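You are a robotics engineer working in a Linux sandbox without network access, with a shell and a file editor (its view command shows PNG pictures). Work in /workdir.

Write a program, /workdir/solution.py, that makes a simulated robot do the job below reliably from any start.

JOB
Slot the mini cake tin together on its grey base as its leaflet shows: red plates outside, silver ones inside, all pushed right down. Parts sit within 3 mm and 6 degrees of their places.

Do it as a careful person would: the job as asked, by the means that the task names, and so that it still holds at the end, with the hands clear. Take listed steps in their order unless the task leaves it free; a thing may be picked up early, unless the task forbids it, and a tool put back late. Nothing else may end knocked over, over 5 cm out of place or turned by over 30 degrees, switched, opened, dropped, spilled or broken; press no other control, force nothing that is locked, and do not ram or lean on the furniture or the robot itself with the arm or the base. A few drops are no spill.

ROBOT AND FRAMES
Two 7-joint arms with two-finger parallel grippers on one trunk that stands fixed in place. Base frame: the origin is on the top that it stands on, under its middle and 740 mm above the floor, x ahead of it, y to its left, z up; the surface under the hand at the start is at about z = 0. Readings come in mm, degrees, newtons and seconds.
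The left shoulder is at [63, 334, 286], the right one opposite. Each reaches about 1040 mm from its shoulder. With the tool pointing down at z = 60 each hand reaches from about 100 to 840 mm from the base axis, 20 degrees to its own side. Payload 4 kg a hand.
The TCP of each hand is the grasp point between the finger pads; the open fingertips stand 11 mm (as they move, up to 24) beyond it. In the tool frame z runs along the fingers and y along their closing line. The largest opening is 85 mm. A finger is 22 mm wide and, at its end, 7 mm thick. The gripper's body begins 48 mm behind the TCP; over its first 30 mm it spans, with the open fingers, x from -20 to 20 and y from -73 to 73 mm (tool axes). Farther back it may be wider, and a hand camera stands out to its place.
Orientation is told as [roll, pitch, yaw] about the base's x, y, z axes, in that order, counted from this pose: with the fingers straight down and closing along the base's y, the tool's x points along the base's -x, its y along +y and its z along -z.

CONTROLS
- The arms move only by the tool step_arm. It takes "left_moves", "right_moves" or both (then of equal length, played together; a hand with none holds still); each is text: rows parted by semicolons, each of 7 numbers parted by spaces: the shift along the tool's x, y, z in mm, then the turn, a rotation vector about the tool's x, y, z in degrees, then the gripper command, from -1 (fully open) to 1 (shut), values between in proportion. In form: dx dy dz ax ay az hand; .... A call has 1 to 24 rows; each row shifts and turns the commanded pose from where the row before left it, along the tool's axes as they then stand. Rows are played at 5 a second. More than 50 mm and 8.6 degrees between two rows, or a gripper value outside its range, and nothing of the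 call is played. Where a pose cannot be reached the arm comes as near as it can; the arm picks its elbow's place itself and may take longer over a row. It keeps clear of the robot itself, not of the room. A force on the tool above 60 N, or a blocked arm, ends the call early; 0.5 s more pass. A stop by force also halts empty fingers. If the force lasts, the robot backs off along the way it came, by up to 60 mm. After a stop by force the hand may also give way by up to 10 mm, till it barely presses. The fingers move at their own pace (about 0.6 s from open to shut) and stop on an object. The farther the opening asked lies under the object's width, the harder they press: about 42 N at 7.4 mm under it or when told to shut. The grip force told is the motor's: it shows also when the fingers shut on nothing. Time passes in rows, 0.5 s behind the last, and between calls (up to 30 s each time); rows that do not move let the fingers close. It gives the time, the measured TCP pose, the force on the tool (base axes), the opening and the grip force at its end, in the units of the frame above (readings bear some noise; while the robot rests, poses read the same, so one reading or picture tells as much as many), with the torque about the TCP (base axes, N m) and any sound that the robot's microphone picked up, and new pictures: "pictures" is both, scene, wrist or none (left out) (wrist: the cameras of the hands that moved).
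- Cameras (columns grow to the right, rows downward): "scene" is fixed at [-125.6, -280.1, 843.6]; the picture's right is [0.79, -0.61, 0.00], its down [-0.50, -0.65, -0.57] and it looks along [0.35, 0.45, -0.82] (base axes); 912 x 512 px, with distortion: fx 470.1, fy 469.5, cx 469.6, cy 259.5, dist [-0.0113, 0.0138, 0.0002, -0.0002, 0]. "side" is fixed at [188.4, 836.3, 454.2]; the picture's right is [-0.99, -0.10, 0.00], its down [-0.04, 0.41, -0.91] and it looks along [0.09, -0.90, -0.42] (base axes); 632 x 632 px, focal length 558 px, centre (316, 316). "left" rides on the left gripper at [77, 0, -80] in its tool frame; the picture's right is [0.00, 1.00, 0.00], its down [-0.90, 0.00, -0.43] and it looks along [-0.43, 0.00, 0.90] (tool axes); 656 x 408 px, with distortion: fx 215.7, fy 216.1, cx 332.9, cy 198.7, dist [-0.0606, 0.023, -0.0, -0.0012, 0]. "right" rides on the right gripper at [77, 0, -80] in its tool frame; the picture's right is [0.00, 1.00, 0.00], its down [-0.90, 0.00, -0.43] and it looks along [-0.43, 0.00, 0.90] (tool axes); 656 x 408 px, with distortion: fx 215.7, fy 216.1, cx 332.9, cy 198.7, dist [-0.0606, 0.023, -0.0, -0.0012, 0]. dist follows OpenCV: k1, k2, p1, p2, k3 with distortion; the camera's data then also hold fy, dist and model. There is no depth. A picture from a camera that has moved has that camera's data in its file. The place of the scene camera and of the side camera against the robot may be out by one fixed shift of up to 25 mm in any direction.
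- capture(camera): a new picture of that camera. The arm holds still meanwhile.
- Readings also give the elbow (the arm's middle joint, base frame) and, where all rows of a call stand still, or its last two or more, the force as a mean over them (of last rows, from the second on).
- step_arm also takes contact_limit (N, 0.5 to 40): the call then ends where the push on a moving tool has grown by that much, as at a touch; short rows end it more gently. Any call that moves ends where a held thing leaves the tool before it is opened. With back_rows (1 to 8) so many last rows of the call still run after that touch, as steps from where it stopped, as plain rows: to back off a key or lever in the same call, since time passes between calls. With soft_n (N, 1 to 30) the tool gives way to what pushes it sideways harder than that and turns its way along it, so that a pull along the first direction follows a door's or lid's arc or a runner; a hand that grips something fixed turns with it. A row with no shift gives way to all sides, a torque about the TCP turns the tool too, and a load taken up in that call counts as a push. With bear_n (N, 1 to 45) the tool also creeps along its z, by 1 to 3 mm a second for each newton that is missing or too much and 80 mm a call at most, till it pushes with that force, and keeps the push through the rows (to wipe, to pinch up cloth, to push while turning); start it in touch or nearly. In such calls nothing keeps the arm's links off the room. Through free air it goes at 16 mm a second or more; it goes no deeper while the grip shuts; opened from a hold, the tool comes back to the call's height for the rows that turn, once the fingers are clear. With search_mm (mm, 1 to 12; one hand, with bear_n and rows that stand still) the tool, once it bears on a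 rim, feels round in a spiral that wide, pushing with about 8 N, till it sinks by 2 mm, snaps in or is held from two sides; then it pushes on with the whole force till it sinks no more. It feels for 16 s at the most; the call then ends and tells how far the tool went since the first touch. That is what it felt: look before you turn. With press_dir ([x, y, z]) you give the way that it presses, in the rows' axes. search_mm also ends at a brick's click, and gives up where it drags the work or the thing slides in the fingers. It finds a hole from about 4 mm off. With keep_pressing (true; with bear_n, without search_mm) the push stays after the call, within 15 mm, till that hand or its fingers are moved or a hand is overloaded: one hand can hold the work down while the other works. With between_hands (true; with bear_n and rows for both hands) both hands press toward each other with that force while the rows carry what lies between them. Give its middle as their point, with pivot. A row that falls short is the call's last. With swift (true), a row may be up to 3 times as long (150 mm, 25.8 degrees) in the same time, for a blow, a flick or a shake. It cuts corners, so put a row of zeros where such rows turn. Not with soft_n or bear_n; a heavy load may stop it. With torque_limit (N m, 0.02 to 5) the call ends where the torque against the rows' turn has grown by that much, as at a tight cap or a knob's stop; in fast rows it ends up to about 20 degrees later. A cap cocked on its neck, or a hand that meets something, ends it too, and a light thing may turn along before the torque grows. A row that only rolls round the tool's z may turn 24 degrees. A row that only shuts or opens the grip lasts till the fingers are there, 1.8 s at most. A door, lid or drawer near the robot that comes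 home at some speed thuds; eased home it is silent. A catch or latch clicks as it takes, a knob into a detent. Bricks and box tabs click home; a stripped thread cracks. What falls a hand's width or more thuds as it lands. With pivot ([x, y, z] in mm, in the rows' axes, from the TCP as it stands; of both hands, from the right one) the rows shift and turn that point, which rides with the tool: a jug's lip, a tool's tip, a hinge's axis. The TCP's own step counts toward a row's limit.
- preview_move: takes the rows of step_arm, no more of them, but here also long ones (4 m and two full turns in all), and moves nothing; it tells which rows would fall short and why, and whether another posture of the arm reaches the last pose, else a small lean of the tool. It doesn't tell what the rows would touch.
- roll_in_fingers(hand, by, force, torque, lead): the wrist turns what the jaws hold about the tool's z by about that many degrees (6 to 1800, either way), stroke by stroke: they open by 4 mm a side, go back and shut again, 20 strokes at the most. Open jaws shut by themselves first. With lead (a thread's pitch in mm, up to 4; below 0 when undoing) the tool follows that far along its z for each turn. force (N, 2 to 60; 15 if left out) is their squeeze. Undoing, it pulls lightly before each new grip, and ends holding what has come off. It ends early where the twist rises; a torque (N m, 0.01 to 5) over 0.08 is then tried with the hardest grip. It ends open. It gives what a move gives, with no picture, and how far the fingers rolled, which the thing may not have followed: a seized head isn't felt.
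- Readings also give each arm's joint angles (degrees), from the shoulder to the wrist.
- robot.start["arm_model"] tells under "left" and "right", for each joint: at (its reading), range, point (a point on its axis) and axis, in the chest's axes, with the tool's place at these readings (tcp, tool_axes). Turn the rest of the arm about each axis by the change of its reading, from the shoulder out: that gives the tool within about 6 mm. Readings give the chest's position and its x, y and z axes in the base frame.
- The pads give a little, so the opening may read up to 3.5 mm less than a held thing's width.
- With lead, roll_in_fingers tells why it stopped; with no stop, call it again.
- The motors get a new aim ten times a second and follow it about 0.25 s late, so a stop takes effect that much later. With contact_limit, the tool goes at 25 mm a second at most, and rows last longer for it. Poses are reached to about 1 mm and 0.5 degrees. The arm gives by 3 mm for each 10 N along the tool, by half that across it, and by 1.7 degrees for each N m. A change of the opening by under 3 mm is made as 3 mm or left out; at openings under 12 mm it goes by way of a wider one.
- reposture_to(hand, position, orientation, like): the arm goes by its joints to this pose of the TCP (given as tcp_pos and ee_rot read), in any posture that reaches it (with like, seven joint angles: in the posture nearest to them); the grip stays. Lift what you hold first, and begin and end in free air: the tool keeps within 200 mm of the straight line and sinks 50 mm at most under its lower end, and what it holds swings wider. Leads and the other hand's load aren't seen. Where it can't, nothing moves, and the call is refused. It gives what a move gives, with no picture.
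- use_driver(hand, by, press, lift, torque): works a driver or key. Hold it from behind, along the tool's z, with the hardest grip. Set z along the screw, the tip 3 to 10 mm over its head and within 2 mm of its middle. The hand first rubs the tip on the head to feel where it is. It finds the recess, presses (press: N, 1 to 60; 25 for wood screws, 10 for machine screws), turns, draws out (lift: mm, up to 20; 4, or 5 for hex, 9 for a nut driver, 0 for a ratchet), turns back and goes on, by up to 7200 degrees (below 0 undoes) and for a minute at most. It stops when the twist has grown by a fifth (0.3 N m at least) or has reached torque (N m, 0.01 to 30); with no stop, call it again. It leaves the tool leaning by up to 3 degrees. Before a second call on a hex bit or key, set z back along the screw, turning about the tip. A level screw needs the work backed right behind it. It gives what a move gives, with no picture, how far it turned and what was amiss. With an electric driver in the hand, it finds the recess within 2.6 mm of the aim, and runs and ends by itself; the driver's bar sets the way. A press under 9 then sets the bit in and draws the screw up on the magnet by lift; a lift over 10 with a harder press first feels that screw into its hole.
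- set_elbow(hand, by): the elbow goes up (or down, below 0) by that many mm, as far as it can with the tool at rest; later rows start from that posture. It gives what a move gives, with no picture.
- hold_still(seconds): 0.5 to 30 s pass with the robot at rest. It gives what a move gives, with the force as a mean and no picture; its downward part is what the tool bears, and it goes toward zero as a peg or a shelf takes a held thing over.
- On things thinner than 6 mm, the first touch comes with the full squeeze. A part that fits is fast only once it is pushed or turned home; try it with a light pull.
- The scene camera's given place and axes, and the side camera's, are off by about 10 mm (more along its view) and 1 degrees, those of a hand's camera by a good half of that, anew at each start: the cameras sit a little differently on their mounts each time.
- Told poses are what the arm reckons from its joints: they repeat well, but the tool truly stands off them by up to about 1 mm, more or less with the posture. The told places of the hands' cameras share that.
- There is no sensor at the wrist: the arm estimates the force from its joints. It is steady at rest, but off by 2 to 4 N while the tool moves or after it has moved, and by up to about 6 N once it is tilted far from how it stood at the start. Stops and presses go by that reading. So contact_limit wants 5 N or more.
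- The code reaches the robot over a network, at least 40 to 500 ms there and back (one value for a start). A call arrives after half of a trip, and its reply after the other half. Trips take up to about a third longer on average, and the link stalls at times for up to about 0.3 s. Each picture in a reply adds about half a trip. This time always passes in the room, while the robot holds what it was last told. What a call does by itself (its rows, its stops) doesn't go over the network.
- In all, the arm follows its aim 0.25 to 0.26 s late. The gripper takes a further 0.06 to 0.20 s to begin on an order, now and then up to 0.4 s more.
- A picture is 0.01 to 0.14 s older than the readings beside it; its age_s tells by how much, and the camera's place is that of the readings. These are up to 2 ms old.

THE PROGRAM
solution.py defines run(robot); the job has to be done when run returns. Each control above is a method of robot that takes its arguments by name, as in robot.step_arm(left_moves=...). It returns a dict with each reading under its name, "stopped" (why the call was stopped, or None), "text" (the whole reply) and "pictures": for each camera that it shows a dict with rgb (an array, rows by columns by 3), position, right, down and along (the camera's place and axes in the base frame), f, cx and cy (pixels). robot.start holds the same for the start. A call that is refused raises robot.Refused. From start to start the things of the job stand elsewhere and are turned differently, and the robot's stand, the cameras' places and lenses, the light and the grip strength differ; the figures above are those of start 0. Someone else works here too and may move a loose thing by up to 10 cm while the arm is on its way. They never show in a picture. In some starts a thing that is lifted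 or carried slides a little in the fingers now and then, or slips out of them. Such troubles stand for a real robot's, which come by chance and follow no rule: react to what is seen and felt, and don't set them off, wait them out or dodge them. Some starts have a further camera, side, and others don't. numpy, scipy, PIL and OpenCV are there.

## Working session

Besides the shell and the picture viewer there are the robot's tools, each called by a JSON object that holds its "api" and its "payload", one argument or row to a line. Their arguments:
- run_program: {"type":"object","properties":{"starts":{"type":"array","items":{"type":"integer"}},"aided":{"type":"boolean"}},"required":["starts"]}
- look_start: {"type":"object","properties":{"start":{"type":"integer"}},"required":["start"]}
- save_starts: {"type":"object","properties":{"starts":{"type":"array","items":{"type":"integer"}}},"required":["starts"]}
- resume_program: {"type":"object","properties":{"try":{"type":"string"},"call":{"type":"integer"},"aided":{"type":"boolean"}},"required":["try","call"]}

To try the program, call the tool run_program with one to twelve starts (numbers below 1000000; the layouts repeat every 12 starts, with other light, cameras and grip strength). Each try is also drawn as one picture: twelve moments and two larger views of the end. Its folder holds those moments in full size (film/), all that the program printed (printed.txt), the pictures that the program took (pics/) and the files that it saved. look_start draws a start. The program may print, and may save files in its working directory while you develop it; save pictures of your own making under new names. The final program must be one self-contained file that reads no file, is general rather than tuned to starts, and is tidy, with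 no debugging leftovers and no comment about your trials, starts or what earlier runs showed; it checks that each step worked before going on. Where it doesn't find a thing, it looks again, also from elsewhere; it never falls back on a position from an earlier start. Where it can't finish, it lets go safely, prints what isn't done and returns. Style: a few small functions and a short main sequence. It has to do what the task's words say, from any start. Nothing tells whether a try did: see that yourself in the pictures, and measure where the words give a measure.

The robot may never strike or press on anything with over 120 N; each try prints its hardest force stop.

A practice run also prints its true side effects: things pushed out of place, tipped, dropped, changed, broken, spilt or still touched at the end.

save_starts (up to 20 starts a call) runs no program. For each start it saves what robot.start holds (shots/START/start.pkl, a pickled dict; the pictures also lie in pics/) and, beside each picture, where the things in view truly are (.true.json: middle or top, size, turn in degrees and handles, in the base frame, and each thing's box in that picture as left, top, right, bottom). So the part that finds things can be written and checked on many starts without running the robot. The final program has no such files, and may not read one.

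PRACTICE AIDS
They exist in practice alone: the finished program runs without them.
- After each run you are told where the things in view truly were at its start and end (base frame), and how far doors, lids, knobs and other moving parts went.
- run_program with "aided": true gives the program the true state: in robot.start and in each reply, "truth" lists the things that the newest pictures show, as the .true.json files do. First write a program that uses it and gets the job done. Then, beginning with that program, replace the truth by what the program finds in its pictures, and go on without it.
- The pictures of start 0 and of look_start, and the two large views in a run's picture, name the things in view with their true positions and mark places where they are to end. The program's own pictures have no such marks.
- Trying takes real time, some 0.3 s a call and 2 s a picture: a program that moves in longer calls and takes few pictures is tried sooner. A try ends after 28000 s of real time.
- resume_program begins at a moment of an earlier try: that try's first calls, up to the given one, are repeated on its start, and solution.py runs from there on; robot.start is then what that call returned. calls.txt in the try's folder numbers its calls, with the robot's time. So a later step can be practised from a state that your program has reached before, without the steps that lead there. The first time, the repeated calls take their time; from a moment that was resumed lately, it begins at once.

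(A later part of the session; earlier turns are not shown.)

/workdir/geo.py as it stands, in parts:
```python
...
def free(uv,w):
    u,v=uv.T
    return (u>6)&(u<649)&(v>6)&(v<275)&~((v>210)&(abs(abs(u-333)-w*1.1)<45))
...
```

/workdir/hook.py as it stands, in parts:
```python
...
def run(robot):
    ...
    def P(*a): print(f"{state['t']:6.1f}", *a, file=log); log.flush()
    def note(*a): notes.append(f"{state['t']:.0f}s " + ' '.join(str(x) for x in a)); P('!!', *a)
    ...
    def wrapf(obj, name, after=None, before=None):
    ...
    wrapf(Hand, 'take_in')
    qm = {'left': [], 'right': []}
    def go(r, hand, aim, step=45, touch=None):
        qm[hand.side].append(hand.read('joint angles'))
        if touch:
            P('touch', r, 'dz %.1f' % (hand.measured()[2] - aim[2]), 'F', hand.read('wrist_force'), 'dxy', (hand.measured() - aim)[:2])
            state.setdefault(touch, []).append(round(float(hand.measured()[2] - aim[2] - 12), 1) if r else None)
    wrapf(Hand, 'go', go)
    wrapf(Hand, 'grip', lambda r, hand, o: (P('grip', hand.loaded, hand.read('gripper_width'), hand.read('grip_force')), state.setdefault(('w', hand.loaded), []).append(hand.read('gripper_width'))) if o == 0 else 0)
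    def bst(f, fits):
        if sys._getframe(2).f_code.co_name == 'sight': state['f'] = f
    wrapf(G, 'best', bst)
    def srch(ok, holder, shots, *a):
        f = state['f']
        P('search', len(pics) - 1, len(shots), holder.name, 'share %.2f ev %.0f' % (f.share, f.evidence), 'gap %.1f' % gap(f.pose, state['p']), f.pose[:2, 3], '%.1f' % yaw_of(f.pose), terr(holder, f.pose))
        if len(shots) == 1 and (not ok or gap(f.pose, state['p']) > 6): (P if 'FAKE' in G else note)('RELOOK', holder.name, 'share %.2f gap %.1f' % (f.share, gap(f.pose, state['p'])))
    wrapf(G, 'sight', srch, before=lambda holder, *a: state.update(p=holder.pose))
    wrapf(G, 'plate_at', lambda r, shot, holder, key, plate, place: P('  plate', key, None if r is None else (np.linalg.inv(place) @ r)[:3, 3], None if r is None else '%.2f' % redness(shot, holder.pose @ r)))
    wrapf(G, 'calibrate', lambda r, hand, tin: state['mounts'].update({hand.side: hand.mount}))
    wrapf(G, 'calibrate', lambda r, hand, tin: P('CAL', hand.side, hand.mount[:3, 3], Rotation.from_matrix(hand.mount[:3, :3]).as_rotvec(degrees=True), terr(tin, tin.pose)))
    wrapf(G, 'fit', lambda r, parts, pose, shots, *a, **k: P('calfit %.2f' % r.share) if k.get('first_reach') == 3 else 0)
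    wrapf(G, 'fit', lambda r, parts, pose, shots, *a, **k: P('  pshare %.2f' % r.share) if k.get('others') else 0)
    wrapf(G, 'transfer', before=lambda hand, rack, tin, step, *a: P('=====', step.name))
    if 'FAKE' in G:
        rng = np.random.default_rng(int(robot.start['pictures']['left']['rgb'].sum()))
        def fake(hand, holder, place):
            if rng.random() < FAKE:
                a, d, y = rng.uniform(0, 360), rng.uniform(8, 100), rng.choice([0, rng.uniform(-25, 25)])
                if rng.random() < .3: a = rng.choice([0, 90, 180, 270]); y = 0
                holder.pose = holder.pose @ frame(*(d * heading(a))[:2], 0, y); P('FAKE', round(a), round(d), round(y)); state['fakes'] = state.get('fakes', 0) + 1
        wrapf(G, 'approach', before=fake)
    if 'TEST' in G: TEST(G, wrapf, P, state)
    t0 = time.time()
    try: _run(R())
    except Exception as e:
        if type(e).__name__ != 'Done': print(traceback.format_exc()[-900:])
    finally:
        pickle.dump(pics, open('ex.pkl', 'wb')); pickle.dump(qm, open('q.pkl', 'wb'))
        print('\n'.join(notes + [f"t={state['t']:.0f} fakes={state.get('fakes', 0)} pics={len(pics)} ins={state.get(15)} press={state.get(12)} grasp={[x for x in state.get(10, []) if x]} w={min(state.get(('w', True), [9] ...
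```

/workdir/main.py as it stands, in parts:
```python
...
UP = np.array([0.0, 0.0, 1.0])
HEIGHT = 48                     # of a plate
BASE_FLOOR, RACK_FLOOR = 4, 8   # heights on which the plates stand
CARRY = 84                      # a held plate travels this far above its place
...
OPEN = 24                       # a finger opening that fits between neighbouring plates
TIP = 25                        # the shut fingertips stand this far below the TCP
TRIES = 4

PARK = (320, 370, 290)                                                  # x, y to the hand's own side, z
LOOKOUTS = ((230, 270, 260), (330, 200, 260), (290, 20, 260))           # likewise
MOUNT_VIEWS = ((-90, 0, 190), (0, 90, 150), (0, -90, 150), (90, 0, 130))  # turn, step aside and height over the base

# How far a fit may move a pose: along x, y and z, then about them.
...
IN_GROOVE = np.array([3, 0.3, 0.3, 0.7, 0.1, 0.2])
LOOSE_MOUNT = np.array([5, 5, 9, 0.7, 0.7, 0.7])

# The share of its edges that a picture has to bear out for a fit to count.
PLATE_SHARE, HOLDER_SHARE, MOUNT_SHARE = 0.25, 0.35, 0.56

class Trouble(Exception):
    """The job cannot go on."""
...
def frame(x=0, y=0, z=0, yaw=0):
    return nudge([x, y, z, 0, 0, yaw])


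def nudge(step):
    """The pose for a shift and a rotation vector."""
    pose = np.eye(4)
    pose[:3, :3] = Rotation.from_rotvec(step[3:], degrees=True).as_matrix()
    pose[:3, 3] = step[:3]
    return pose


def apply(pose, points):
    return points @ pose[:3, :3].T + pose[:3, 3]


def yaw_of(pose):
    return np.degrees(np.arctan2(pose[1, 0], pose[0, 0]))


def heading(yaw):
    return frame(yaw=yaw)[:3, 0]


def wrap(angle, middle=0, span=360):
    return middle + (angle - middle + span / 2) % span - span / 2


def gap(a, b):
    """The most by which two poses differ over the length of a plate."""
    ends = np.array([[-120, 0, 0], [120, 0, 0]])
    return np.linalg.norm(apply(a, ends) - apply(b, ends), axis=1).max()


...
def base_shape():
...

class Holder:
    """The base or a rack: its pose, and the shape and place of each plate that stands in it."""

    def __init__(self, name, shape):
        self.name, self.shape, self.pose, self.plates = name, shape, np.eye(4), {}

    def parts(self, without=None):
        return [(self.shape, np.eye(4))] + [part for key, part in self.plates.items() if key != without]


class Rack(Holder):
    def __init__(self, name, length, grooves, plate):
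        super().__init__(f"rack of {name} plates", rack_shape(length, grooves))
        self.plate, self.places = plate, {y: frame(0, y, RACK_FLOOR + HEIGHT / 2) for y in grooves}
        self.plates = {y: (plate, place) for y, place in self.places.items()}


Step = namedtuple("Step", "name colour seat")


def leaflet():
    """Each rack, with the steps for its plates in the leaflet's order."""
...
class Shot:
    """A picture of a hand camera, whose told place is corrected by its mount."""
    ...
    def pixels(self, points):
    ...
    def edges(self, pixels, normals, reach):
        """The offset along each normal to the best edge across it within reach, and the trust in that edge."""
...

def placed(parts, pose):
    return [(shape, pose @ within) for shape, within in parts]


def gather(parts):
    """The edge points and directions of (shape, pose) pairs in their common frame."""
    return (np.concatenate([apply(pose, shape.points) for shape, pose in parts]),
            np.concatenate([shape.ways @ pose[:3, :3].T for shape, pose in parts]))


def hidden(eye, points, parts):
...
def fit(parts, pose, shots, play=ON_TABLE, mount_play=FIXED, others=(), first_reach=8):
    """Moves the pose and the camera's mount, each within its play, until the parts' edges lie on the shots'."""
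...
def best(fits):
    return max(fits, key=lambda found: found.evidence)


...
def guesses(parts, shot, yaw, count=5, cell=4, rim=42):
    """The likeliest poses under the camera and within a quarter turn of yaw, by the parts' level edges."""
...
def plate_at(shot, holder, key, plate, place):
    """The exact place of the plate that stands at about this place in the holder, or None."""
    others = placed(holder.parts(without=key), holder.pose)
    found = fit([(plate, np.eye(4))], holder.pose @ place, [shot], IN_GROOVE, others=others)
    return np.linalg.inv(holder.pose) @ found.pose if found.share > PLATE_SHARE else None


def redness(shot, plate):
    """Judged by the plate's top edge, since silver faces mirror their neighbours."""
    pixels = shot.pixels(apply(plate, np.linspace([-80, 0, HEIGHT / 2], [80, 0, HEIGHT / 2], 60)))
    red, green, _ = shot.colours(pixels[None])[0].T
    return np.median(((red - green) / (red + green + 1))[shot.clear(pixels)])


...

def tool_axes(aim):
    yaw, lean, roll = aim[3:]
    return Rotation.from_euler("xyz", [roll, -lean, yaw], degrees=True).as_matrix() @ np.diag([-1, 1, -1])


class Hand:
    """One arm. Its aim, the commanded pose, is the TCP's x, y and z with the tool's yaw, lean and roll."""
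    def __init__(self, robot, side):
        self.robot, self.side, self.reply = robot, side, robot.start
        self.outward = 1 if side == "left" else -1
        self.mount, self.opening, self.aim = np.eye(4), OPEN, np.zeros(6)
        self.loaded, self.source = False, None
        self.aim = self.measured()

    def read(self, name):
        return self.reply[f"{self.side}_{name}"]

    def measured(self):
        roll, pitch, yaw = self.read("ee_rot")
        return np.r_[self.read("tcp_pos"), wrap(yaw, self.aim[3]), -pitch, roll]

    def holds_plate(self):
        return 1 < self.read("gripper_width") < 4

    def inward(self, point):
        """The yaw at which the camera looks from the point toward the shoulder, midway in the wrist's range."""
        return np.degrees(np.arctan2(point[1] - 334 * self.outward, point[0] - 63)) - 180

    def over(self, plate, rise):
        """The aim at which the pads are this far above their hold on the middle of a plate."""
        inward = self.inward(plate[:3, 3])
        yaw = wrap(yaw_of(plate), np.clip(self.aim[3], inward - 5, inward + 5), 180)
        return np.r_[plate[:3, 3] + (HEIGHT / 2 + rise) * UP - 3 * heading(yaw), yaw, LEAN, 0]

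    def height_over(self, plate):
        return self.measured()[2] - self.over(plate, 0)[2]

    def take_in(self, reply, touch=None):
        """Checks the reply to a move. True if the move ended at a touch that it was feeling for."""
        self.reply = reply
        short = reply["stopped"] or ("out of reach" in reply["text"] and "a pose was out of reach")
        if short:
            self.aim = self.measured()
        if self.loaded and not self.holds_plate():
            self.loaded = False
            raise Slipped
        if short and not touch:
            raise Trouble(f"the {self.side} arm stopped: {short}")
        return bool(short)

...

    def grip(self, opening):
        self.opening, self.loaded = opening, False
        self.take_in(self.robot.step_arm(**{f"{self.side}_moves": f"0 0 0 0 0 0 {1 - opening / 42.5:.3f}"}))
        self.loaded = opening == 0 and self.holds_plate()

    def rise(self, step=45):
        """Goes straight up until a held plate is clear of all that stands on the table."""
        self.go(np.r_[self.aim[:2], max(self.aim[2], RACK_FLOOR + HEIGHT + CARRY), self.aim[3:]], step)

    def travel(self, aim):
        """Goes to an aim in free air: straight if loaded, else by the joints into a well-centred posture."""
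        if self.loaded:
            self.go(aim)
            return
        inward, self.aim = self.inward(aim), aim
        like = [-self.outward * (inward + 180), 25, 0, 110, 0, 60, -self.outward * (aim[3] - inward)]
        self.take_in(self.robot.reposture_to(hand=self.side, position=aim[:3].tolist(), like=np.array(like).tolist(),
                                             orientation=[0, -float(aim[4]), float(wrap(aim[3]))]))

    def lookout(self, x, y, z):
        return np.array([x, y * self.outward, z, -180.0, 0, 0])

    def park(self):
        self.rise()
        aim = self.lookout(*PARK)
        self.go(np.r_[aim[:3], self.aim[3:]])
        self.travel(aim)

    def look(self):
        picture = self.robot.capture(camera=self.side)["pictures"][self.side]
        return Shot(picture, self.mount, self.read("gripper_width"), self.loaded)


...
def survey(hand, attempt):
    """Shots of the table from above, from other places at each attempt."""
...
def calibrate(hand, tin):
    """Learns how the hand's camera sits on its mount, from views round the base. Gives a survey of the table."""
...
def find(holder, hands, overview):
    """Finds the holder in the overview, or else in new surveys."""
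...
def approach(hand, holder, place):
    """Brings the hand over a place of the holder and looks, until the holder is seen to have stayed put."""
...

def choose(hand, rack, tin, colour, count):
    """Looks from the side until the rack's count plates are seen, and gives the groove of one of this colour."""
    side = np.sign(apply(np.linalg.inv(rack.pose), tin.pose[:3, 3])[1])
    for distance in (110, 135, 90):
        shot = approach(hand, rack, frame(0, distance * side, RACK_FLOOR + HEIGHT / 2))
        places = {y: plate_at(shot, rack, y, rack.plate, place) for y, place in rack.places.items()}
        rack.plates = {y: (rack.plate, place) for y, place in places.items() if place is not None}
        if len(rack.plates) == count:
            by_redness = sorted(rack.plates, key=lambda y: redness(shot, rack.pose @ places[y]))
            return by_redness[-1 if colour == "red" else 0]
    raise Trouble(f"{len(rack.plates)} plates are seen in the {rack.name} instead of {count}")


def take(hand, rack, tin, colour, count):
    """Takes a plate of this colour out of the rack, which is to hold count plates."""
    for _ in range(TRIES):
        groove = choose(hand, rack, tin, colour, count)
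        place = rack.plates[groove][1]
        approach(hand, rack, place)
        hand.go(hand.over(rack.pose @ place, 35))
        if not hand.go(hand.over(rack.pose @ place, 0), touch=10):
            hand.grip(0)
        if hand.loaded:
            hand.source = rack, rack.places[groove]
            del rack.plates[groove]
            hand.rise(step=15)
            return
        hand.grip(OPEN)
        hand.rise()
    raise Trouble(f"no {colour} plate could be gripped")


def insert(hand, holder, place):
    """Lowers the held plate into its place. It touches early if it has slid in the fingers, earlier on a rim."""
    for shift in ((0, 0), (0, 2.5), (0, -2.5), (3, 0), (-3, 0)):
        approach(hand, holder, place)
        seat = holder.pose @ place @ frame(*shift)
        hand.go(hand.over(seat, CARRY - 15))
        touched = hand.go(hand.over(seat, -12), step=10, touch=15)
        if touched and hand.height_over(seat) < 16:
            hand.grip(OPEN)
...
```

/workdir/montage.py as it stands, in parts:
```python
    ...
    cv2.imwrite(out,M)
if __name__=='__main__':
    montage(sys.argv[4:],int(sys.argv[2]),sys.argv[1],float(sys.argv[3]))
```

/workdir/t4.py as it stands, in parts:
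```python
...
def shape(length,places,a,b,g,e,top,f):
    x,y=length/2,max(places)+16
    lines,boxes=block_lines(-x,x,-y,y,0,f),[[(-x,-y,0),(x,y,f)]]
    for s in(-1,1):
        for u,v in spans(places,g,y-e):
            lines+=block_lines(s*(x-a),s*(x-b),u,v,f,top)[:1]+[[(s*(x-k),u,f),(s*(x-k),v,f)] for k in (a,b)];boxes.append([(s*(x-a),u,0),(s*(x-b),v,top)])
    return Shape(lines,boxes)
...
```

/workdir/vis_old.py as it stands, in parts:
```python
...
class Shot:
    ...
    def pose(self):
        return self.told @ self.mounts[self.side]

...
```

View /workdir/tmp.png

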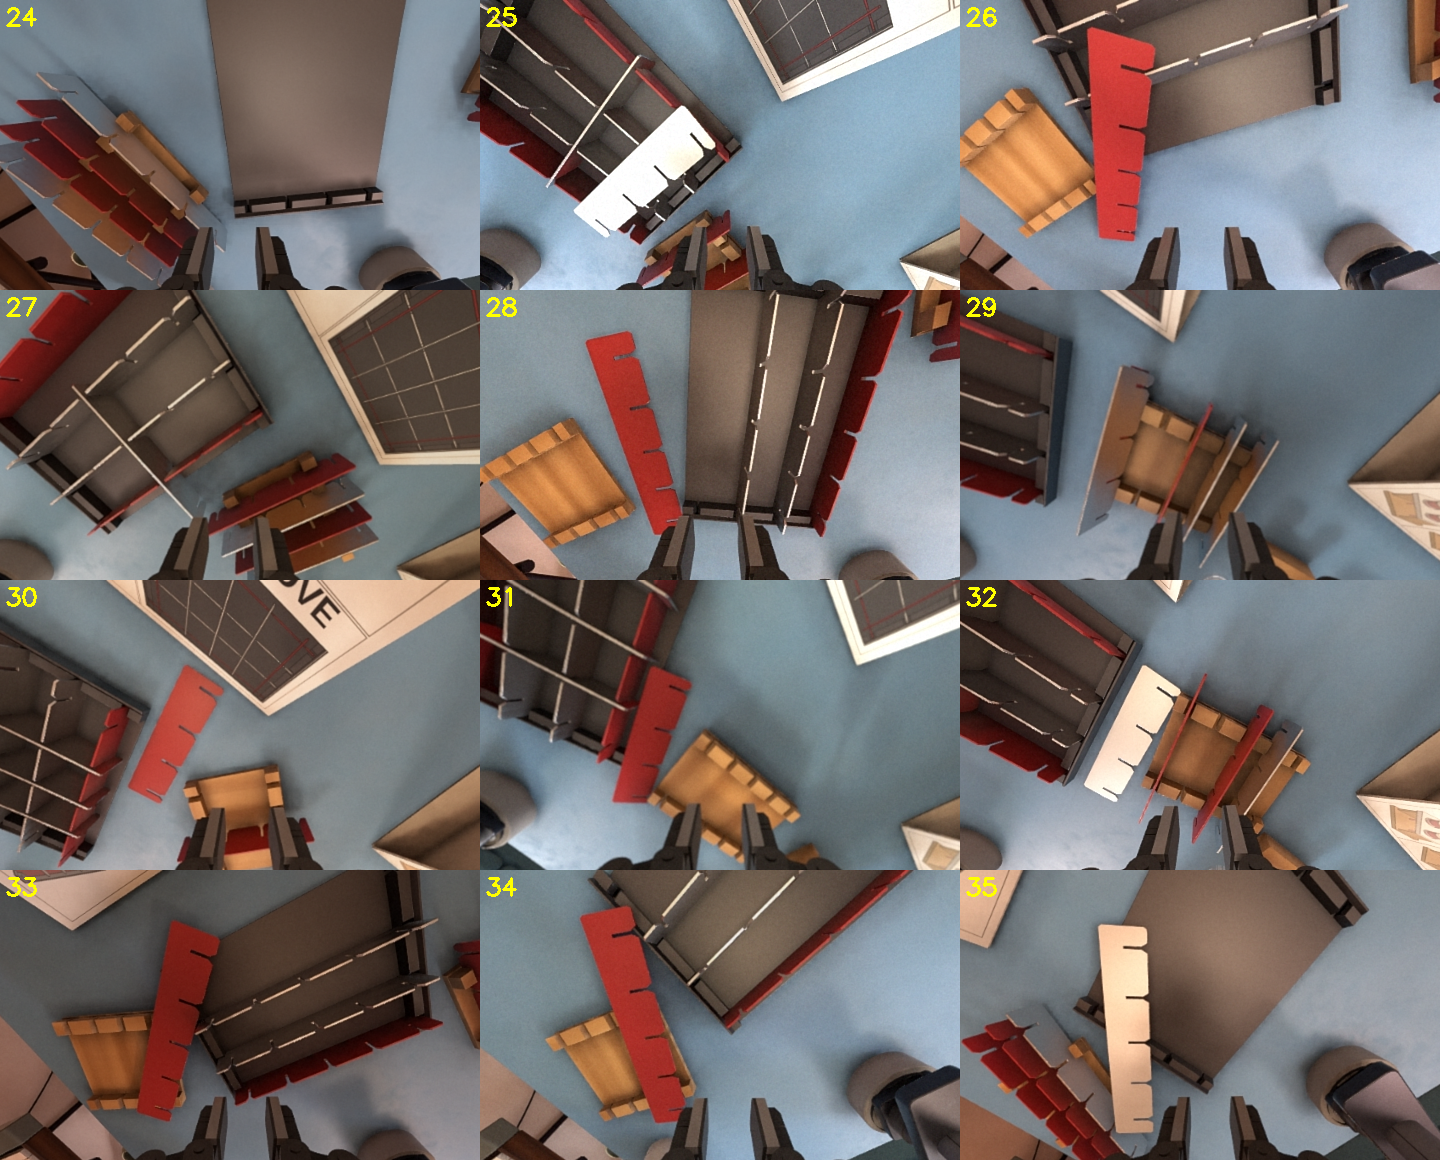

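```bash
cd /workdir && cat > fall1.py <<'E'
import sys,time,pickle,copy,cv2,numpy as np
import main as M
from main import *
def load(run):
    d=pickle.load(open(f'runs/{run}/drop.pkl','rb'))
    shots=[Shot(p,m,o,False) for p,m,o in d['shots']]
    plan=leaflet(); long,short=plan
    rack=long if d['kind']=='long' else short
    rack.pose=d['rack'][0]; rack.plates={y:(rack.plate,p) for y,p in d['rack'][1].items()}
    tin=Holder('base',base_shape()); tin.pose=d['tin'][0]
    tin.plates={k:((long if k.startswith('long') else short).plate,p) for k,p in d['tin'][1].items()}
    return d,shots,rack,tin
def report(p,t):
    tilt=np.degrees(np.arccos(p[2,2]))
    return f"err {np.round(p[:3,3]-t['centre'],1)} yaw {wrap(yaw_of(p)-t['yaw'],0,180):.1f} tilt {tilt:.0f}/{t['tilt']}"
if __name__=='__main__':
    _clear=Shot.clear
    def clear(self,px):
        ok=_clear(self,px)
        if hasattr(self,'free'):
            c=px.round().astype(int); ok&=self.free[c[...,1].clip(0,407),c[...,0].clip(0,655)]>0
        return ok
    Shot.clear=clear
    def masked(s,parts):
        s=copy.copy(s); pts,_=gather(parts); pts=pts[~hidden(s.pose[:3,3],pts,parts)]
        s.free=np.ones(s.image.shape[:2],np.uint8)
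        for p in s.pixels(pts).round().astype(int): cv2.circle(s.free,p,2,0,-1)
        return s
    ANY=np.array([20,20,20,20,10,10])
    for st in map(int,sys.argv[2:]):
        d,shots,rack,tin=load(f'016_start{st}'); known=placed(rack.parts(),rack.pose)+placed(tin.parts(),tin.pose)
        t0=time.time(); S=shots[:3]
        if sys.argv[1]=='m': S=[masked(s,known) for s in S]
        fits=[]
        for roll,h in ((90,2),(90,27),(90,52),(-90,2),(-90,27),(-90,52),(45,30),(-45,30),(0,35)):
            lie=nudge([0,0,h,roll,0,0])
            for k,s in enumerate(S):
                for j,g in enumerate(guesses([(rack.plate,lie)],s,0,count=3)):
                    f=fit([(rack.plate,np.eye(4))],g@lie,S,ANY,others=known,first_reach=12)
                    good=np.linalg.norm(f.pose[:3,3]-d['truth']['centre'])<5 and abs(np.degrees(np.arccos(f.pose[2,2]))-d['truth']['tilt'])<20
                    fits.append((f.evidence,f.share,good,(roll,h,k,j),f.pose))
        fits.sort(key=lambda x:-x[0]); b=fits[0]
        bad=next(f for f in fits if np.linalg.norm(f[4][:3,3]-d['truth']['centre'])>12)
        print(st,f'{time.time()-t0:.0f}s ev {b[0]:.0f} sh {b[1]:.2f}',report(b[4],d['truth']),'| good',sum(f[2] for f in fits),'| far ev %.0f'%bad[0],sorted({f[3][:2] for f in fits if f[2]}),flush=True)
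E
export OMP_NUM_THREADS=1 OPENBLAS_NUM_THREADS=1; (python3 fall1.py m 25 26 27 28 29 30 > o1.txt &  python3 fall1.py m 24 31 32 33 34 35 > o2.txt; wait); cat o1.txt o2.txt
```

```text
25 32s ev 330 sh 0.84 err [-0.1 -1.   0.9] yaw -0.1 tilt 89/90 | good 9 | far ev 196 [(-90, 27), (-90, 52), (90, 27), (90, 52)]
26 33s ev 435 sh 0.77 err [1.  1.5 0.5] yaw -0.1 tilt 99/98 | good 15 | far ev 291 [(-90, 2), (-90, 27), (-90, 52), (90, 2), (90, 27), (90, 52)]
27 30s ev 146 sh 0.31 err [ -3.9 -32.1   1.6] yaw 0.2 tilt 9/0 | good 0 | far ev 146 []
28 25s ev 504 sh 0.84 err [-0.2  0.9  0. ] yaw -0.2 tilt 90/90 | good 11 | far ev 378 [(-90, 2), (-90, 27), (90, 2), (90, 27)]
29 24s ev 115 sh 0.30 err [ -32.5 -292.8  -13.4] yaw 80.5 tilt 95/19 | good 0 | far ev 115 []
30 25s ev 323 sh 0.77 err [-0.3 -2.3 -0.5] yaw 0.2 tilt 91/90 | good 9 | far ev 208 [(-90, 2), (-90, 27), (-90, 52), (90, 2), (90, 27)]
24 29s ev 221 sh 0.46 err [-1.   2.  -1.5] yaw -0.3 tilt 0/0 | good 2 | far ev 177 [(0, 35)]
31 33s ev 260 sh 0.63 err [-0.9  0.3 -0.7] yaw 0.2 tilt 56/57 | good 6 | far ev 102 [(-90, 2), (-90, 27), (-90, 52), (-45, 30)]
32 33s ev 393 sh 0.84 err [-1.3 -0.1  1.3] yaw -0.4 tilt 91/90 | good 15 | far ev 247 [(-90, 2), (-90, 27), (-90, 52), (90, 2), (90, 27)]
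33 24s ev 399 sh 0.80 err [ 1.9 -0.6 -0.5] yaw -0.6 tilt 88/89 | good 16 | far ev 274 [(-90, 2), (-90, 27), (90, 2), (90, 27), (90, 52)]
34 23s ev 330 sh 0.66 err [ 0.2 -0.4  1. ] yaw 0.3 tilt 90/90 | good 13 | far ev 234 [(-90, 2), (-90, 27), (-90, 52), (90, 2), (90, 27), (90, 52)]
35 24s ev 436 sh 0.81 err [-1.3  0.6 -0.1] yaw 0.6 tilt 95/96 | good 21 | far ev 300 [(-90, 2), (-90, 27), (-90, 52), (45, 30), (90, 2), (90, 27), (90, 52)]
```

```bash
cd /workdir && sed -i "s/S=shots\[:3\]/S=shots[3:] if 'r' in sys.argv[1] else shots[:3]/; s/if sys.argv\[1\]=='m'/if 'm' in sys.argv[1]/" fall1.py && export OMP_NUM_THREADS=1 OPENBLAS_NUM_THREADS=1; (python3 fall1.py mr 25 27 29 31 32 35 > o1.txt &  python3 fall1.py n 25 27 29 31 32 35 > o2.txt; wait); cat o1.txt; echo; cat o2.txt; python3 - <<'E'
import pickle,cv2,numpy as np
t=[]
for s in (27,29):
    d=pickle.load(open(f'runs/016_start{s}/drop.pkl','rb'))
    t+=[d['shots'][i][0]['rgb'][:290,90:570,::-1].copy() for i in (0,1,2,3,5,6)]
cv2.imwrite('tmp.png',np.vstack([np.hstack(t[i:i+3]) for i in range(0,12,3)]))
E
```

```text
25 27s ev 403 sh 0.82 err [-0.1 -1.   0.9] yaw -0.1 tilt 90/90 | good 12 | far ev 250 [(-90, 27), (-90, 52), (90, 27), (90, 52)]
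27 28s ev 214 sh 0.49 err [ 0.7 -0.9  0. ] yaw -0.0 tilt 0/0 | good 5 | far ev 137 [(0, 35)]
29 30s ev 204 sh 0.00 err [ 205.  -235.9  -27.1] yaw -9.2 tilt 41/19 | good 0 | far ev 204 []
31 28s ev 383 sh 0.62 err [-0.7 -0.3  0.3] yaw 0.4 tilt 56/57 | good 7 | far ev 169 [(-90, 2), (-90, 27), (-45, 30)]
32 34s ev 536 sh 0.87 err [-1.2 -0.3  0.9] yaw -0.4 tilt 89/90 | good 16 | far ev 328 [(-90, 2), (-90, 27), (90, 2), (90, 27)]
35 32s ev 631 sh 0.84 err [-1.3  0.3  0. ] yaw 0.7 tilt 96/96 | good 27 | far ev 457 [(-90, 2), (-90, 27), (-90, 52), (-45, 30), (45, 30), (90, 2), (90, 27), (90, 52)]

25 27s ev 437 sh 0.84 err [-0.1 -1.   0.9] yaw -0.1 tilt 90/90 | good 13 | far ev 247 [(-90, 27), (-90, 52), (-45, 30), (90, 52)]
27 28s ev 208 sh 0.38 err [ -4.  -11.    0.1] yaw -0.2 tilt 11/0 | good 0 | far ev 174 []
29 30s ev 180 sh 0.57 err [-77.2 185.7 -23.4] yaw -85.3 tilt 0/19 | good 0 | far ev 180 []
31 30s ev 306 sh 0.63 err [-0.7  0.1  0.1] yaw 0.4 tilt 55/57 | good 3 | far ev 259 [(-90, 2), (-90, 27), (-45, 30)]
32 32s ev 407 sh 0.84 err [-1.3 -0.1  1.3] yaw -0.4 tilt 91/90 | good 6 | far ev 248 [(-90, 2), (-90, 27), (90, 2)]
35 29s ev 517 sh 0.83 err [-1.3  0.6 -0.1] yaw 0.6 tilt 95/96 | good 19 | far ev 357 [(-90, 2), (-90, 27), (-90, 52), (45, 30), (90, 2), (90, 27), (90, 52)]
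```

View /workdir/tmp.png

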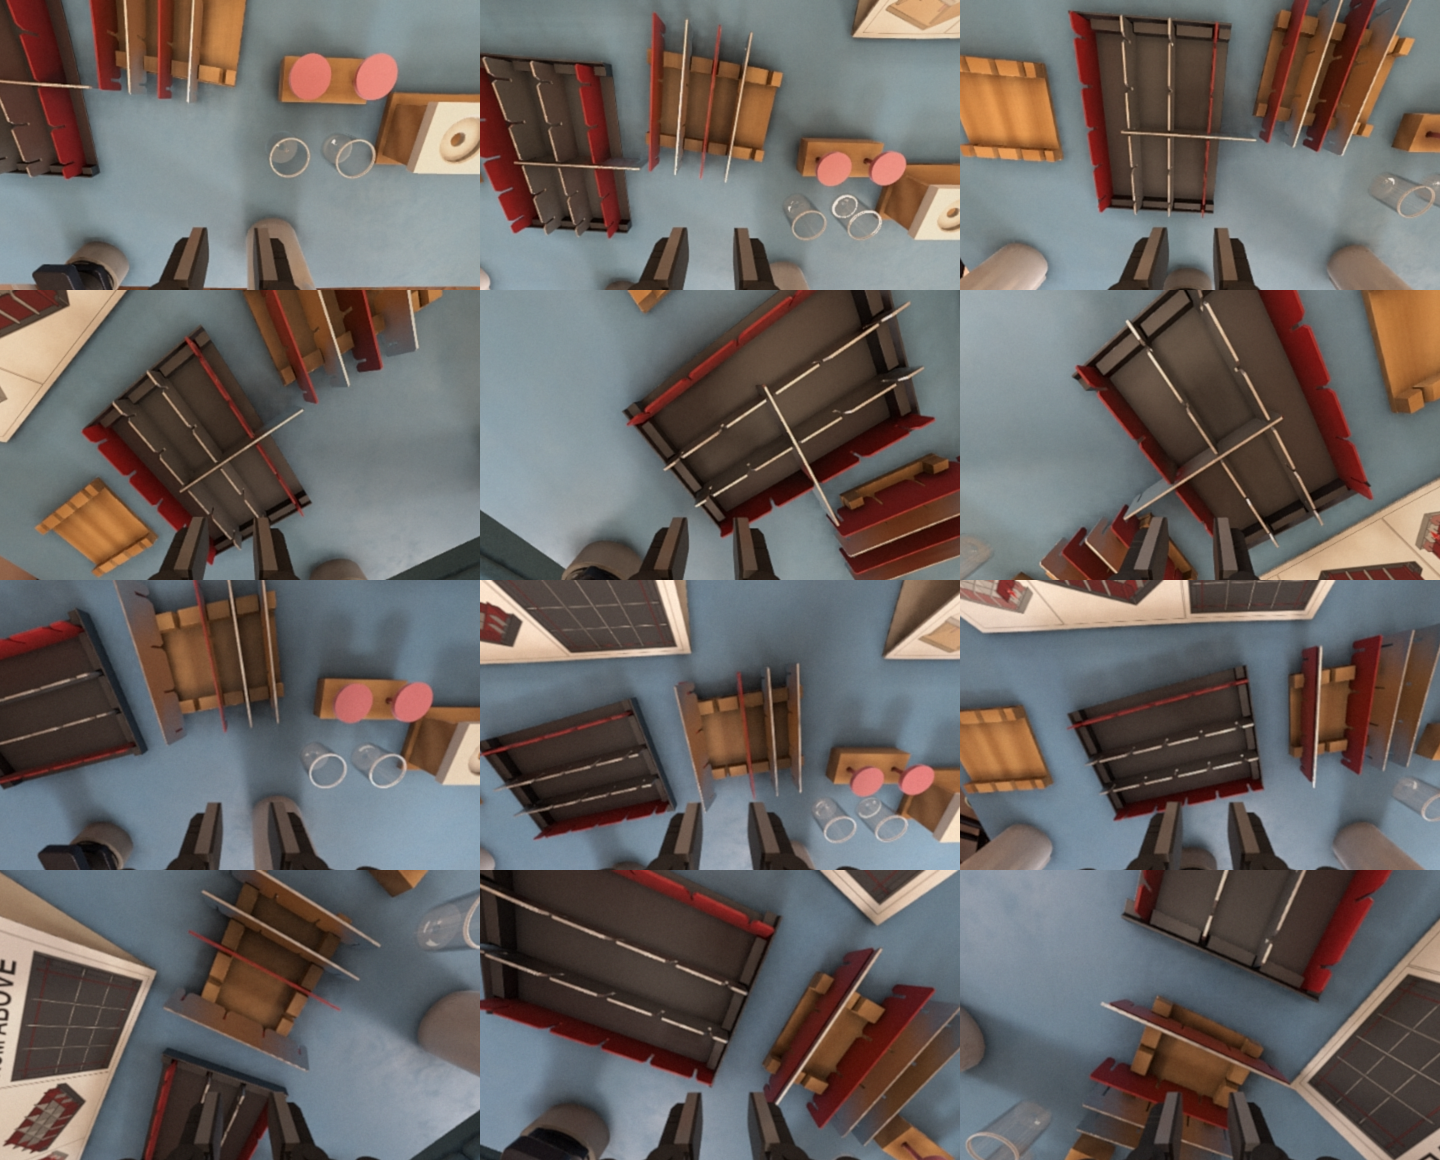

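```bash
cd /workdir && python3 - <<'E'
s=open('main.py').read()
def rep(a,b,n=1):
    global s
    assert s.count(a)==n,(a,s.count(a))
    s=s.replace(a,b)
rep('''TRIES = 4

PARK = (320, 370, 290)                                                  # x, y to the hand's own side, z
LOOKOUTS = ((230, 270, 260), (330, 200, 260), (290, 20, 260))           # likewise
MOUNT_VIEWS = ((-90, 0, 190), (0, 90, 150), (0, -90, 150), (90, 0, 130))  # turn, step aside and height over the base
''','''BY_FACES, BY_EDGES = (1, 4), (44, 50)  # the openings at which a plate is held
TRIES = 4

# Places in free air: x, y toward the hand's own side, and z.
PARK, ASIDE, MEETING = (320, 370, 290), (300, 540, 310), (350, 230, 230)
LOOKOUTS = ((230, 270, 260), (330, 200, 260), (290, 20, 260))

# Views of the base: the hand's turn, its step aside and its height.
MOUNT_VIEWS = ((-90, 0, 190), (0, 90, 150), (0, -90, 150), (90, 0, 130))
''')
rep('''LOOSE_MOUNT = np''','''FALLEN = np.array([20, 20, 20, 20, 10, 10])
LOOSE_MOUNT = np''')
rep('PLATE_SHARE, HOLDER_SHARE, MOUNT_SHARE = 0.25, 0.35, 0.56','PLATE_SHARE, HOLDER_SHARE, FALLEN_SHARE, MOUNT_SHARE = 0.25, 0.35, 0.5, 0.56')
rep('''        return [(self.shape, np.eye(4))] + [part for key, part in self.plates.items() if key != without]
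''','''        return [(self.shape, np.eye(4))] + [part for key, part in self.plates.items() if key != without]

    def solids(self, without=None):
        return placed(self.parts(without), self.pose)
''')
rep('''def placed(parts, pose):
    return [(shape, pose @ within) for shape, within in parts]


''','')
rep('''class Holder:
''','''def placed(parts, pose):
    return [(shape, pose @ within) for shape, within in parts]


class Holder:
''')
rep('''        self.plates = {y: (plate, place) for y, place in self.places.items()}
''','''        self.plates = {y: (plate, place) for y, place in self.places.items()}

    def free_place(self):
        return self.places[min(self.places, key=lambda y: y in self.plates)]
''')
rep('''    others = placed(holder.parts(without=key), holder.pose)
    found = fit([(plate, np.eye(4))], holder.pose @ place, [shot], IN_GROOVE, others=others)
''','''    found = fit([(plate, np.eye(4))], holder.pose @ place, [shot], IN_GROOVE, others=holder.solids(without=key))
''')
rep('''def redness(shot, plate):''','''def plate_lying(shots, plate, solids):
    """The pose of a plate that lies on one of its faces, on the table or on the solids, or None."""
    lies = [nudge([0, 0, height, roll, 0, 0]) for height in (5, 45) for roll in (-90, 90)]
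    found = best(fit([(plate, np.eye(4))], guess @ lie, shots, FALLEN, others=solids, first_reach=12)
                 for shot in shots for lie in lies for guess in guesses([(plate, lie)], shot, 0))
    return found.pose if found.share > FALLEN_SHARE and abs(found.pose[2, 1]) > 0.7 else None


def redness(shot, plate):''')
rep('''def tool_axes(aim):
    yaw, lean, roll = aim[3:]
    return Rotation.from_euler("xyz", [roll, -lean, yaw], degrees=True).as_matrix() @ np.diag([-1, 1, -1])
''','''def attitude(yaw, lean, roll):
    return Rotation.from_euler("xyz", [roll, -lean, yaw], degrees=True)


def tool_axes(aim):
    return attitude(*aim[3:]).as_matrix() @ np.diag([-1, 1, -1])
''')
rep('''        self.loaded, self.source = False, None
''','''        self.hold, self.rack = None, None
''')
rep('''    def holds_plate(self):
        return 1 < self.read("gripper_width") < 4
''','''    def holds(self, hold):
        return hold[0] < self.read("gripper_width") < hold[1]
''')
rep('''    def height_over(self, plate):''','''    def across(self, plate, offset, back):
        """The aim at which the fingers span a plate's width, offset from its middle and this far from its face."""
        point = apply(plate, [offset, self.outward * back, 0])
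        turn = Rotation.from_matrix(plate[:3, :3]) * attitude(180, 0, 90 * self.outward)
        roll, pitch, yaw = turn.as_euler("xyz", degrees=True)
        return np.r_[point, wrap(yaw, self.inward(point)), -pitch, roll]

    def height_over(self, plate):''')
rep('''        if self.loaded and not self.holds_plate():
            self.loaded = False
''','''        if self.hold and not self.holds(self.hold):
            self.hold = None
''')
rep('''    def grip(self, opening):
        self.opening, self.loaded = opening, False
        self.take_in(self.robot.step_arm(**{f"{self.side}_moves": f"0 0 0 0 0 0 {1 - opening / 42.5:.3f}"}))
        self.loaded = opening == 0 and self.holds_plate()
''','''    def open_to(self, opening):
        self.opening, self.hold = opening, None
        self.take_in(self.robot.step_arm(**{f"{self.side}_moves": f"0 0 0 0 0 0 {1 - opening / 42.5:.3f}"}))

    def grip(self, hold):
        """Shuts the fingers, and tells whether they have got this hold on a plate."""
        self.open_to(0)
        self.hold = hold if self.holds(hold) else None
        return bool(self.hold)
''')
rep('''        if self.loaded:
            self.go(aim)''','''        if self.hold:
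            self.go(aim)''')
rep('''orientation=[0, -float(aim[4]), float(wrap(aim[3]))]))''','''orientation=wrap(aim[:2:-1] * [1, -1, 1]).tolist()))''')
rep('''    def park(self):
        self.rise()
        aim = self.lookout(*PARK)
        self.go(np.r_[aim[:3], self.aim[3:]])
''','''    def park(self, place=PARK):
        self.rise()
        aim = self.lookout(*place)
        self.go(np.r_[aim[:3], self.aim[3] + self.inward(aim) - self.inward(self.aim), 0, 0])
''')
rep('self.read("gripper_width"), self.loaded)','self.read("gripper_width"), bool(self.hold))')
i=s.index('def choose(')
s=s[:i]+'''def choose(hand, rack, tin, colour, count):
    """Looks at the rack from the side. Gives the groove of a plate of this colour, or None if a plate is missing."""
    side = np.sign(apply(np.linalg.inv(rack.pose), tin.pose[:3, 3])[1])
    for distance in (110, 135, 90):
        shot = approach(hand, rack, frame(0, distance * side, RACK_FLOOR + HEIGHT / 2))
        places = {y: plate_at(shot, rack, y, rack.plate, place) for y, place in rack.places.items()}
        rack.plates = {y: (rack.plate, place) for y, place in places.items() if place is not None}
        if len(rack.plates) == count:
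            by_redness = sorted(rack.plates, key=lambda y: redness(shot, rack.pose @ places[y]))
            return by_redness[-1 if colour == "red" else 0]
    return None


def take(hand, rack, groove):
    """Lifts the plate out of this groove, and tells whether it has got it."""
    place = rack.plates[groove][1]
    approach(hand, rack, place)
    hand.go(hand.over(rack.pose @ place, 35))
    if not hand.go(hand.over(rack.pose @ place, 0), touch=10) and hand.grip(BY_FACES):
        del rack.plates[groove]
    else:
        hand.open_to(OPEN)
    hand.rise(step=15)
    return bool(hand.hold)


def insert(hand, holder, place):
    """Lowers the held plate into its place. It touches early if it has slid in the fingers, earlier on a rim."""
    for shift in ((0, 0), (0, 2.5), (0, -2.5), (3, 0), (-3, 0)):
        approach(hand, holder, place)
        seat = holder.pose @ place @ frame(*shift)
        hand.go(hand.over(seat, CARRY - 15))
        touched = hand.go(hand.over(seat, -12), step=10, touch=15)
        if touched and hand.height_over(seat) < 16:
            hand.open_to(OPEN)
            return
        hand.rise(step=15)
    raise Trouble(f"a plate does not go into the {holder.name}")


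def press(hand, tin, seat):
    """Pushes a plate down with the shut fingertips, until its top is felt at the right height."""
    for force in (12, 20, 28):
        plate = tin.pose @ seat
        spot = frame(*-5 * heading(hand.over(plate, 0)[3])) @ plate
        hand.go(hand.over(spot, TIP + 20))
        hand.open_to(0)
        touched = hand.go(hand.over(spot, TIP - 12), step=5, touch=force)
        proud = hand.height_over(plate) - TIP
        hand.rise()
        hand.open_to(OPEN)
        if touched and proud < 2.5:
            return
        approach(hand, tin, seat)
    raise Trouble("a plate does not sit right down")


def pinch(helper, plate, solids):
    """Lifts a lying plate by its long edges. Gives the grip's offset and distance from the face, or None."""
    if plate[2, 1] * helper.outward < 0:
        plate = plate @ frame(yaw=180)
    room = np.array([(x, helper.outward * y, side * z) for x in (-13, 0, 13) for side in (-1, 1)
                     for y, z in ((2, 26), (2, 32), (2, 39), (35, 50))])
    offset = min((-60, 60, -72, 72), key=lambda x: hidden(1e4 * UP, apply(plate @ frame(x), room), solids).sum())
    helper.open_to(HEIGHT + 10)
    helper.travel(helper.across(plate, offset, 150))
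    helper.go(helper.across(plate, offset, 90))
    helper.go(helper.across(plate, offset, 12), step=5, touch=8)
    if not helper.grip(BY_EDGES):
        helper.open_to(HEIGHT + 10)
        return None
    x, y, _ = apply(np.linalg.inv(plate), helper.measured()[:3])
    helper.rise(step=15)
    return x, abs(y)


def hand_over(helper, hand, offset, back):
    """The helper turns the pinched plate upright, and the hand takes it from above."""
    plate = frame(*hand.lookout(*MEETING)[:3])
    upright = helper.across(plate, offset, back)
    helper.go(np.r_[upright[:4], 0, 0])
    helper.go(upright)
    hand.go(hand.over(plate, 60))
    if hand.go(hand.over(plate, 0), step=10, touch=10) or not hand.grip(BY_FACES):
        raise Trouble("the hand-over failed")
    helper.open_to(HEIGHT + 20)
    helper.go(helper.across(plate, offset, 80))


def retrieve(hand, helper, rack, tin):
    """Looks for a fallen plate, and tries to stand it back in its rack."""
    solids = rack.solids() + tin.solids()
    for attempt in range(TRIES):
        plate = plate_lying(survey(hand, attempt), rack.plate, solids)
        if plate is not None:
            break
    else:
        raise Trouble(f"a plate from the {rack.name} is not found where it could be picked up")
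    hand.park(ASIDE)
    grip = pinch(helper, plate, solids)
    if grip:
        hand_over(helper, hand, *grip)
    helper.park()
    helper.open_to(OPEN)
    if grip:
        insert(hand, rack, rack.free_place())
        hand.rise()


def transfer(hand, helper, rack, tin, step, count):
    """Brings the step's plate from the rack, which is to hold count plates, into its seat."""
    for _ in range(2 * TRIES):
        try:
            groove = choose(hand, rack, tin, step.colour, count)
            if groove is None:
                retrieve(hand, helper, rack, tin)
            elif take(hand, rack, groove):
                insert(hand, tin, step.seat)
                return
        except Slipped:
            withdraw(helper)
            hand.open_to(OPEN)
            hand.rise()
            shot = approach(hand, tin, step.seat @ frame(0, 40))
            if plate_at(shot, tin, step.name, rack.plate, step.seat) is not None:
                approach(hand, tin, step.seat)
                return
    raise Trouble(f"the {step.name} could not be brought to its seat")


def inspect(hand, tin):
    """Looks at the tin from one side after another, until each plate has been seen in its seat."""
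    unseen = list(tin.plates)
    for x, y in ((-25, -50), (25, 50), (25, -50), (-25, 50)):
        shot = approach(hand, tin, frame(x, y, BASE_FLOOR + HEIGHT / 2 + 40, 45))
        unseen = [name for name in unseen if plate_at(shot, tin, name, *tin.plates[name]) is None]
        if not unseen:
            return
    for name in unseen:
        del tin.plates[name]
    raise Trouble("not every plate is seen in its seat")


def slot_in(hand, helper, rack, tin, steps):
    """Slots all plates of a rack into the tin."""
    hand.rack = rack
    for done, step in enumerate(steps):
        transfer(hand, helper, rack, tin, step, len(steps) - done)
        press(hand, tin, step.seat)
        tin.plates[step.name] = rack.plate, step.seat
    inspect(hand, tin)
    hand.park()


def withdraw(hand):
    """Stands a plate that is still held back in its rack, or else sets it down, and parks the hand."""
    mishaps = Trouble, Slipped, hand.robot.Refused
    with suppress(*mishaps):
        if hand.hold == BY_FACES:
            insert(hand, hand.rack, hand.rack.free_place())
    with suppress(*mishaps):
        if hand.hold:
            hand.go(np.r_[hand.aim[:2], TIP, hand.aim[3:5], 0], step=10, touch=8)
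    with suppress(*mishaps):
        hand.open_to(HEIGHT + 10 if hand.hold == BY_EDGES else OPEN)
        hand.park()


def run(robot):
    hands = left, right = Hand(robot, "left"), Hand(robot, "right")
    tin, plan = Holder("base", base_shape()), leaflet()
    try:
        right.park()
        left.park()
        overview = calibrate(left, tin) + calibrate(right, tin)
        for rack, steps in plan.items():
            find(rack, hands, overview)
            hand, helper = (left, right) if rack.pose[1, 3] > tin.pose[1, 3] else (right, left)
            slot_in(hand, helper, rack, tin, steps)
    except (Trouble, robot.Refused) as trouble:
        print(f"Stopped: {trouble}.")
        withdraw(left)
        withdraw(right)
    missing = [step.name for steps in plan.values() for step in steps if step.name not in tin.plates]
    print("Not done: " + ", ".join(missing) if missing else "The tin is together.")
'''
open('main.py','w').write(s)
h=open('hook.py').read()
h=h.replace("before=lambda hand, rack, tin, step, *a","before=lambda hand, helper, rack, tin, step, *a")
i=h.index("    wrapf(Hand, 'grip'"); j=h.index('\n',i)
h=h[:i]+"""    wrapf(Hand, 'grip', lambda r, hand, o: (P('grip', r, hand.read('gripper_width'), hand.read('grip_force'), hand.read('wrist_force')), r or note('MISSED', o, hand.read('gripper_width'))))
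    wrapf(G, 'plate_lying', lambda r, *a: note('LYING', None if r is None else (r[:3, 3], round(yaw_of(r)), round(r[2, 1], 2)), 'share %.2f' % state['f2'].share))
    wrapf(G, 'pinch', lambda r, *a: note('PINCH', r and np.array(r)))
    wrapf(G, 'best', lambda f, *a: state.update(f2=f)) if 0 else 0"""+h[j:]
h=h.replace("    def bst(f, fits):\n","    def bst(f, fits):\n        state['f2'] = f\n")
h=h.replace(" w={min(state.get(('w', True), [9]))}/{max(state.get(('w', False), [0]))}","")
h=h.replace("'dxy', (hand.measured() - aim)[:2])","'dxy', (hand.measured() - aim)[:2], hand.side, 'q', np.round(hand.read('joint angles')))")
open('hook.py','w').write(h)
E
cat > fall2.py <<'E'
from fall1 import *
import main
_b=main.best
last={}
def b(f): f=list(f); last['f']=_b(f); last['all']=f; return last['f']
main.best=b
for st in map(int,sys.argv[1:]):
    d,shots,rack,tin=load(f'016_start{st}'); t0=time.time()
    p=plate_lying(shots[:3],rack.plate,rack.solids()+tin.solids()); f=last['f']
    far=[g for g in last['all'] if np.linalg.norm(g.pose[:3,3]-d['truth']['centre'])>60 and abs(g.pose[2,1])>.7]
    print(st,'%.0fs'%(time.time()-t0),p is not None,'ev %.0f sh %.2f'%(f.evidence,f.share),report(f.pose,d['truth']),'hits',sum(gap(g.pose,f.pose)<4 and g.evidence>.93*f.evidence for g in last['all']),'false max share %.2f'%max(g.share for g in far),flush=True)
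E
export OMP_NUM_THREADS=1 OPENBLAS_NUM_THREADS=1; (python3 fall2.py 24 25 26 27 28 29 > o1.txt &  python3 fall2.py 30 31 32 33 34 35 > o2.txt; wait); cat o1.txt o2.txt; for s in 28 25 26 35; do tail -22 runs/016_start$s/calls.txt | head -8 | tr '\n' ';'; echo; done
```

```text
24 13s False ev 180 sh 0.29 err [  5.2 223.3 -33.5] yaw -19.9 tilt 93/0 hits 1 false max share 0.34
25 15s True ev 436 sh 0.84 err [-0.1 -1.   0.9] yaw -0.1 tilt 90/90 hits 3 false max share 0.48
26 13s True ev 493 sh 0.78 err [1.  1.5 0.5] yaw -0.1 tilt 99/98 hits 6 false max share 0.32
27 17s False ev 195 sh 0.46 err [-24.2   0.9  21.2] yaw -0.2 tilt 97/0 hits 1 false max share 0.47
28 16s True ev 509 sh 0.84 err [-0.2  0.9  0. ] yaw -0.2 tilt 90/90 hits 3 false max share 0.54
29 15s False ev 122 sh 0.24 err [-54.8 203.1  -3.8] yaw -85.5 tilt 74/19 hits 1 false max share 0.34
30 15s True ev 323 sh 0.77 err [-0.3 -2.3 -0.5] yaw 0.2 tilt 91/90 hits 2 false max share 0.61
31 15s True ev 304 sh 0.62 err [-0.7  0.1  0.1] yaw 0.4 tilt 55/57 hits 2 false max share 0.60
32 17s True ev 407 sh 0.84 err [-1.3 -0.1  1.3] yaw -0.4 tilt 91/90 hits 3 false max share 0.53
33 18s True ev 500 sh 0.79 err [ 1.9 -0.6 -0.5] yaw -0.6 tilt 88/89 hits 7 false max share 0.46
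34 18s True ev 398 sh 0.70 err [ 0.2 -0.3  1.1] yaw 0.3 tilt 90/90 hits 6 false max share 0.40
35 14s True ev 517 sh 0.83 err [-1.3  0.6 -0.1] yaw 0.6 tilt 95/96 hits 8 false max share 0.50
101 218.9 s step_arm;102 221.0 s step_arm;103 223.4 s step_arm;104 225.2 s step_arm;105 226.2 s step_arm;106 229.0 s reposture_to;107 229.1 s capture;108 231.0 s reposture_to;
142 305.8 s step_arm;143 307.8 s step_arm;144 309.8 s step_arm;145 311.0 s step_arm;146 312.0 s step_arm;147 314.8 s reposture_to;148 314.9 s capture;149 316.6 s reposture_to;
113 276.4 s step_arm;114 278.7 s step_arm;115 282.3 s step_arm;116 283.7 s step_arm;117 284.9 s step_arm;118 288.0 s reposture_to;119 288.4 s capture;120 290.5 s reposture_to;
47 151.6 s step_arm;48 153.9 s step_arm;49 157.2 s step_arm;50 159.2 s step_arm;51 160.5 s step_arm;52 163.8 s reposture_to;53 164.2 s capture;54 166.3 s reposture_to;
```

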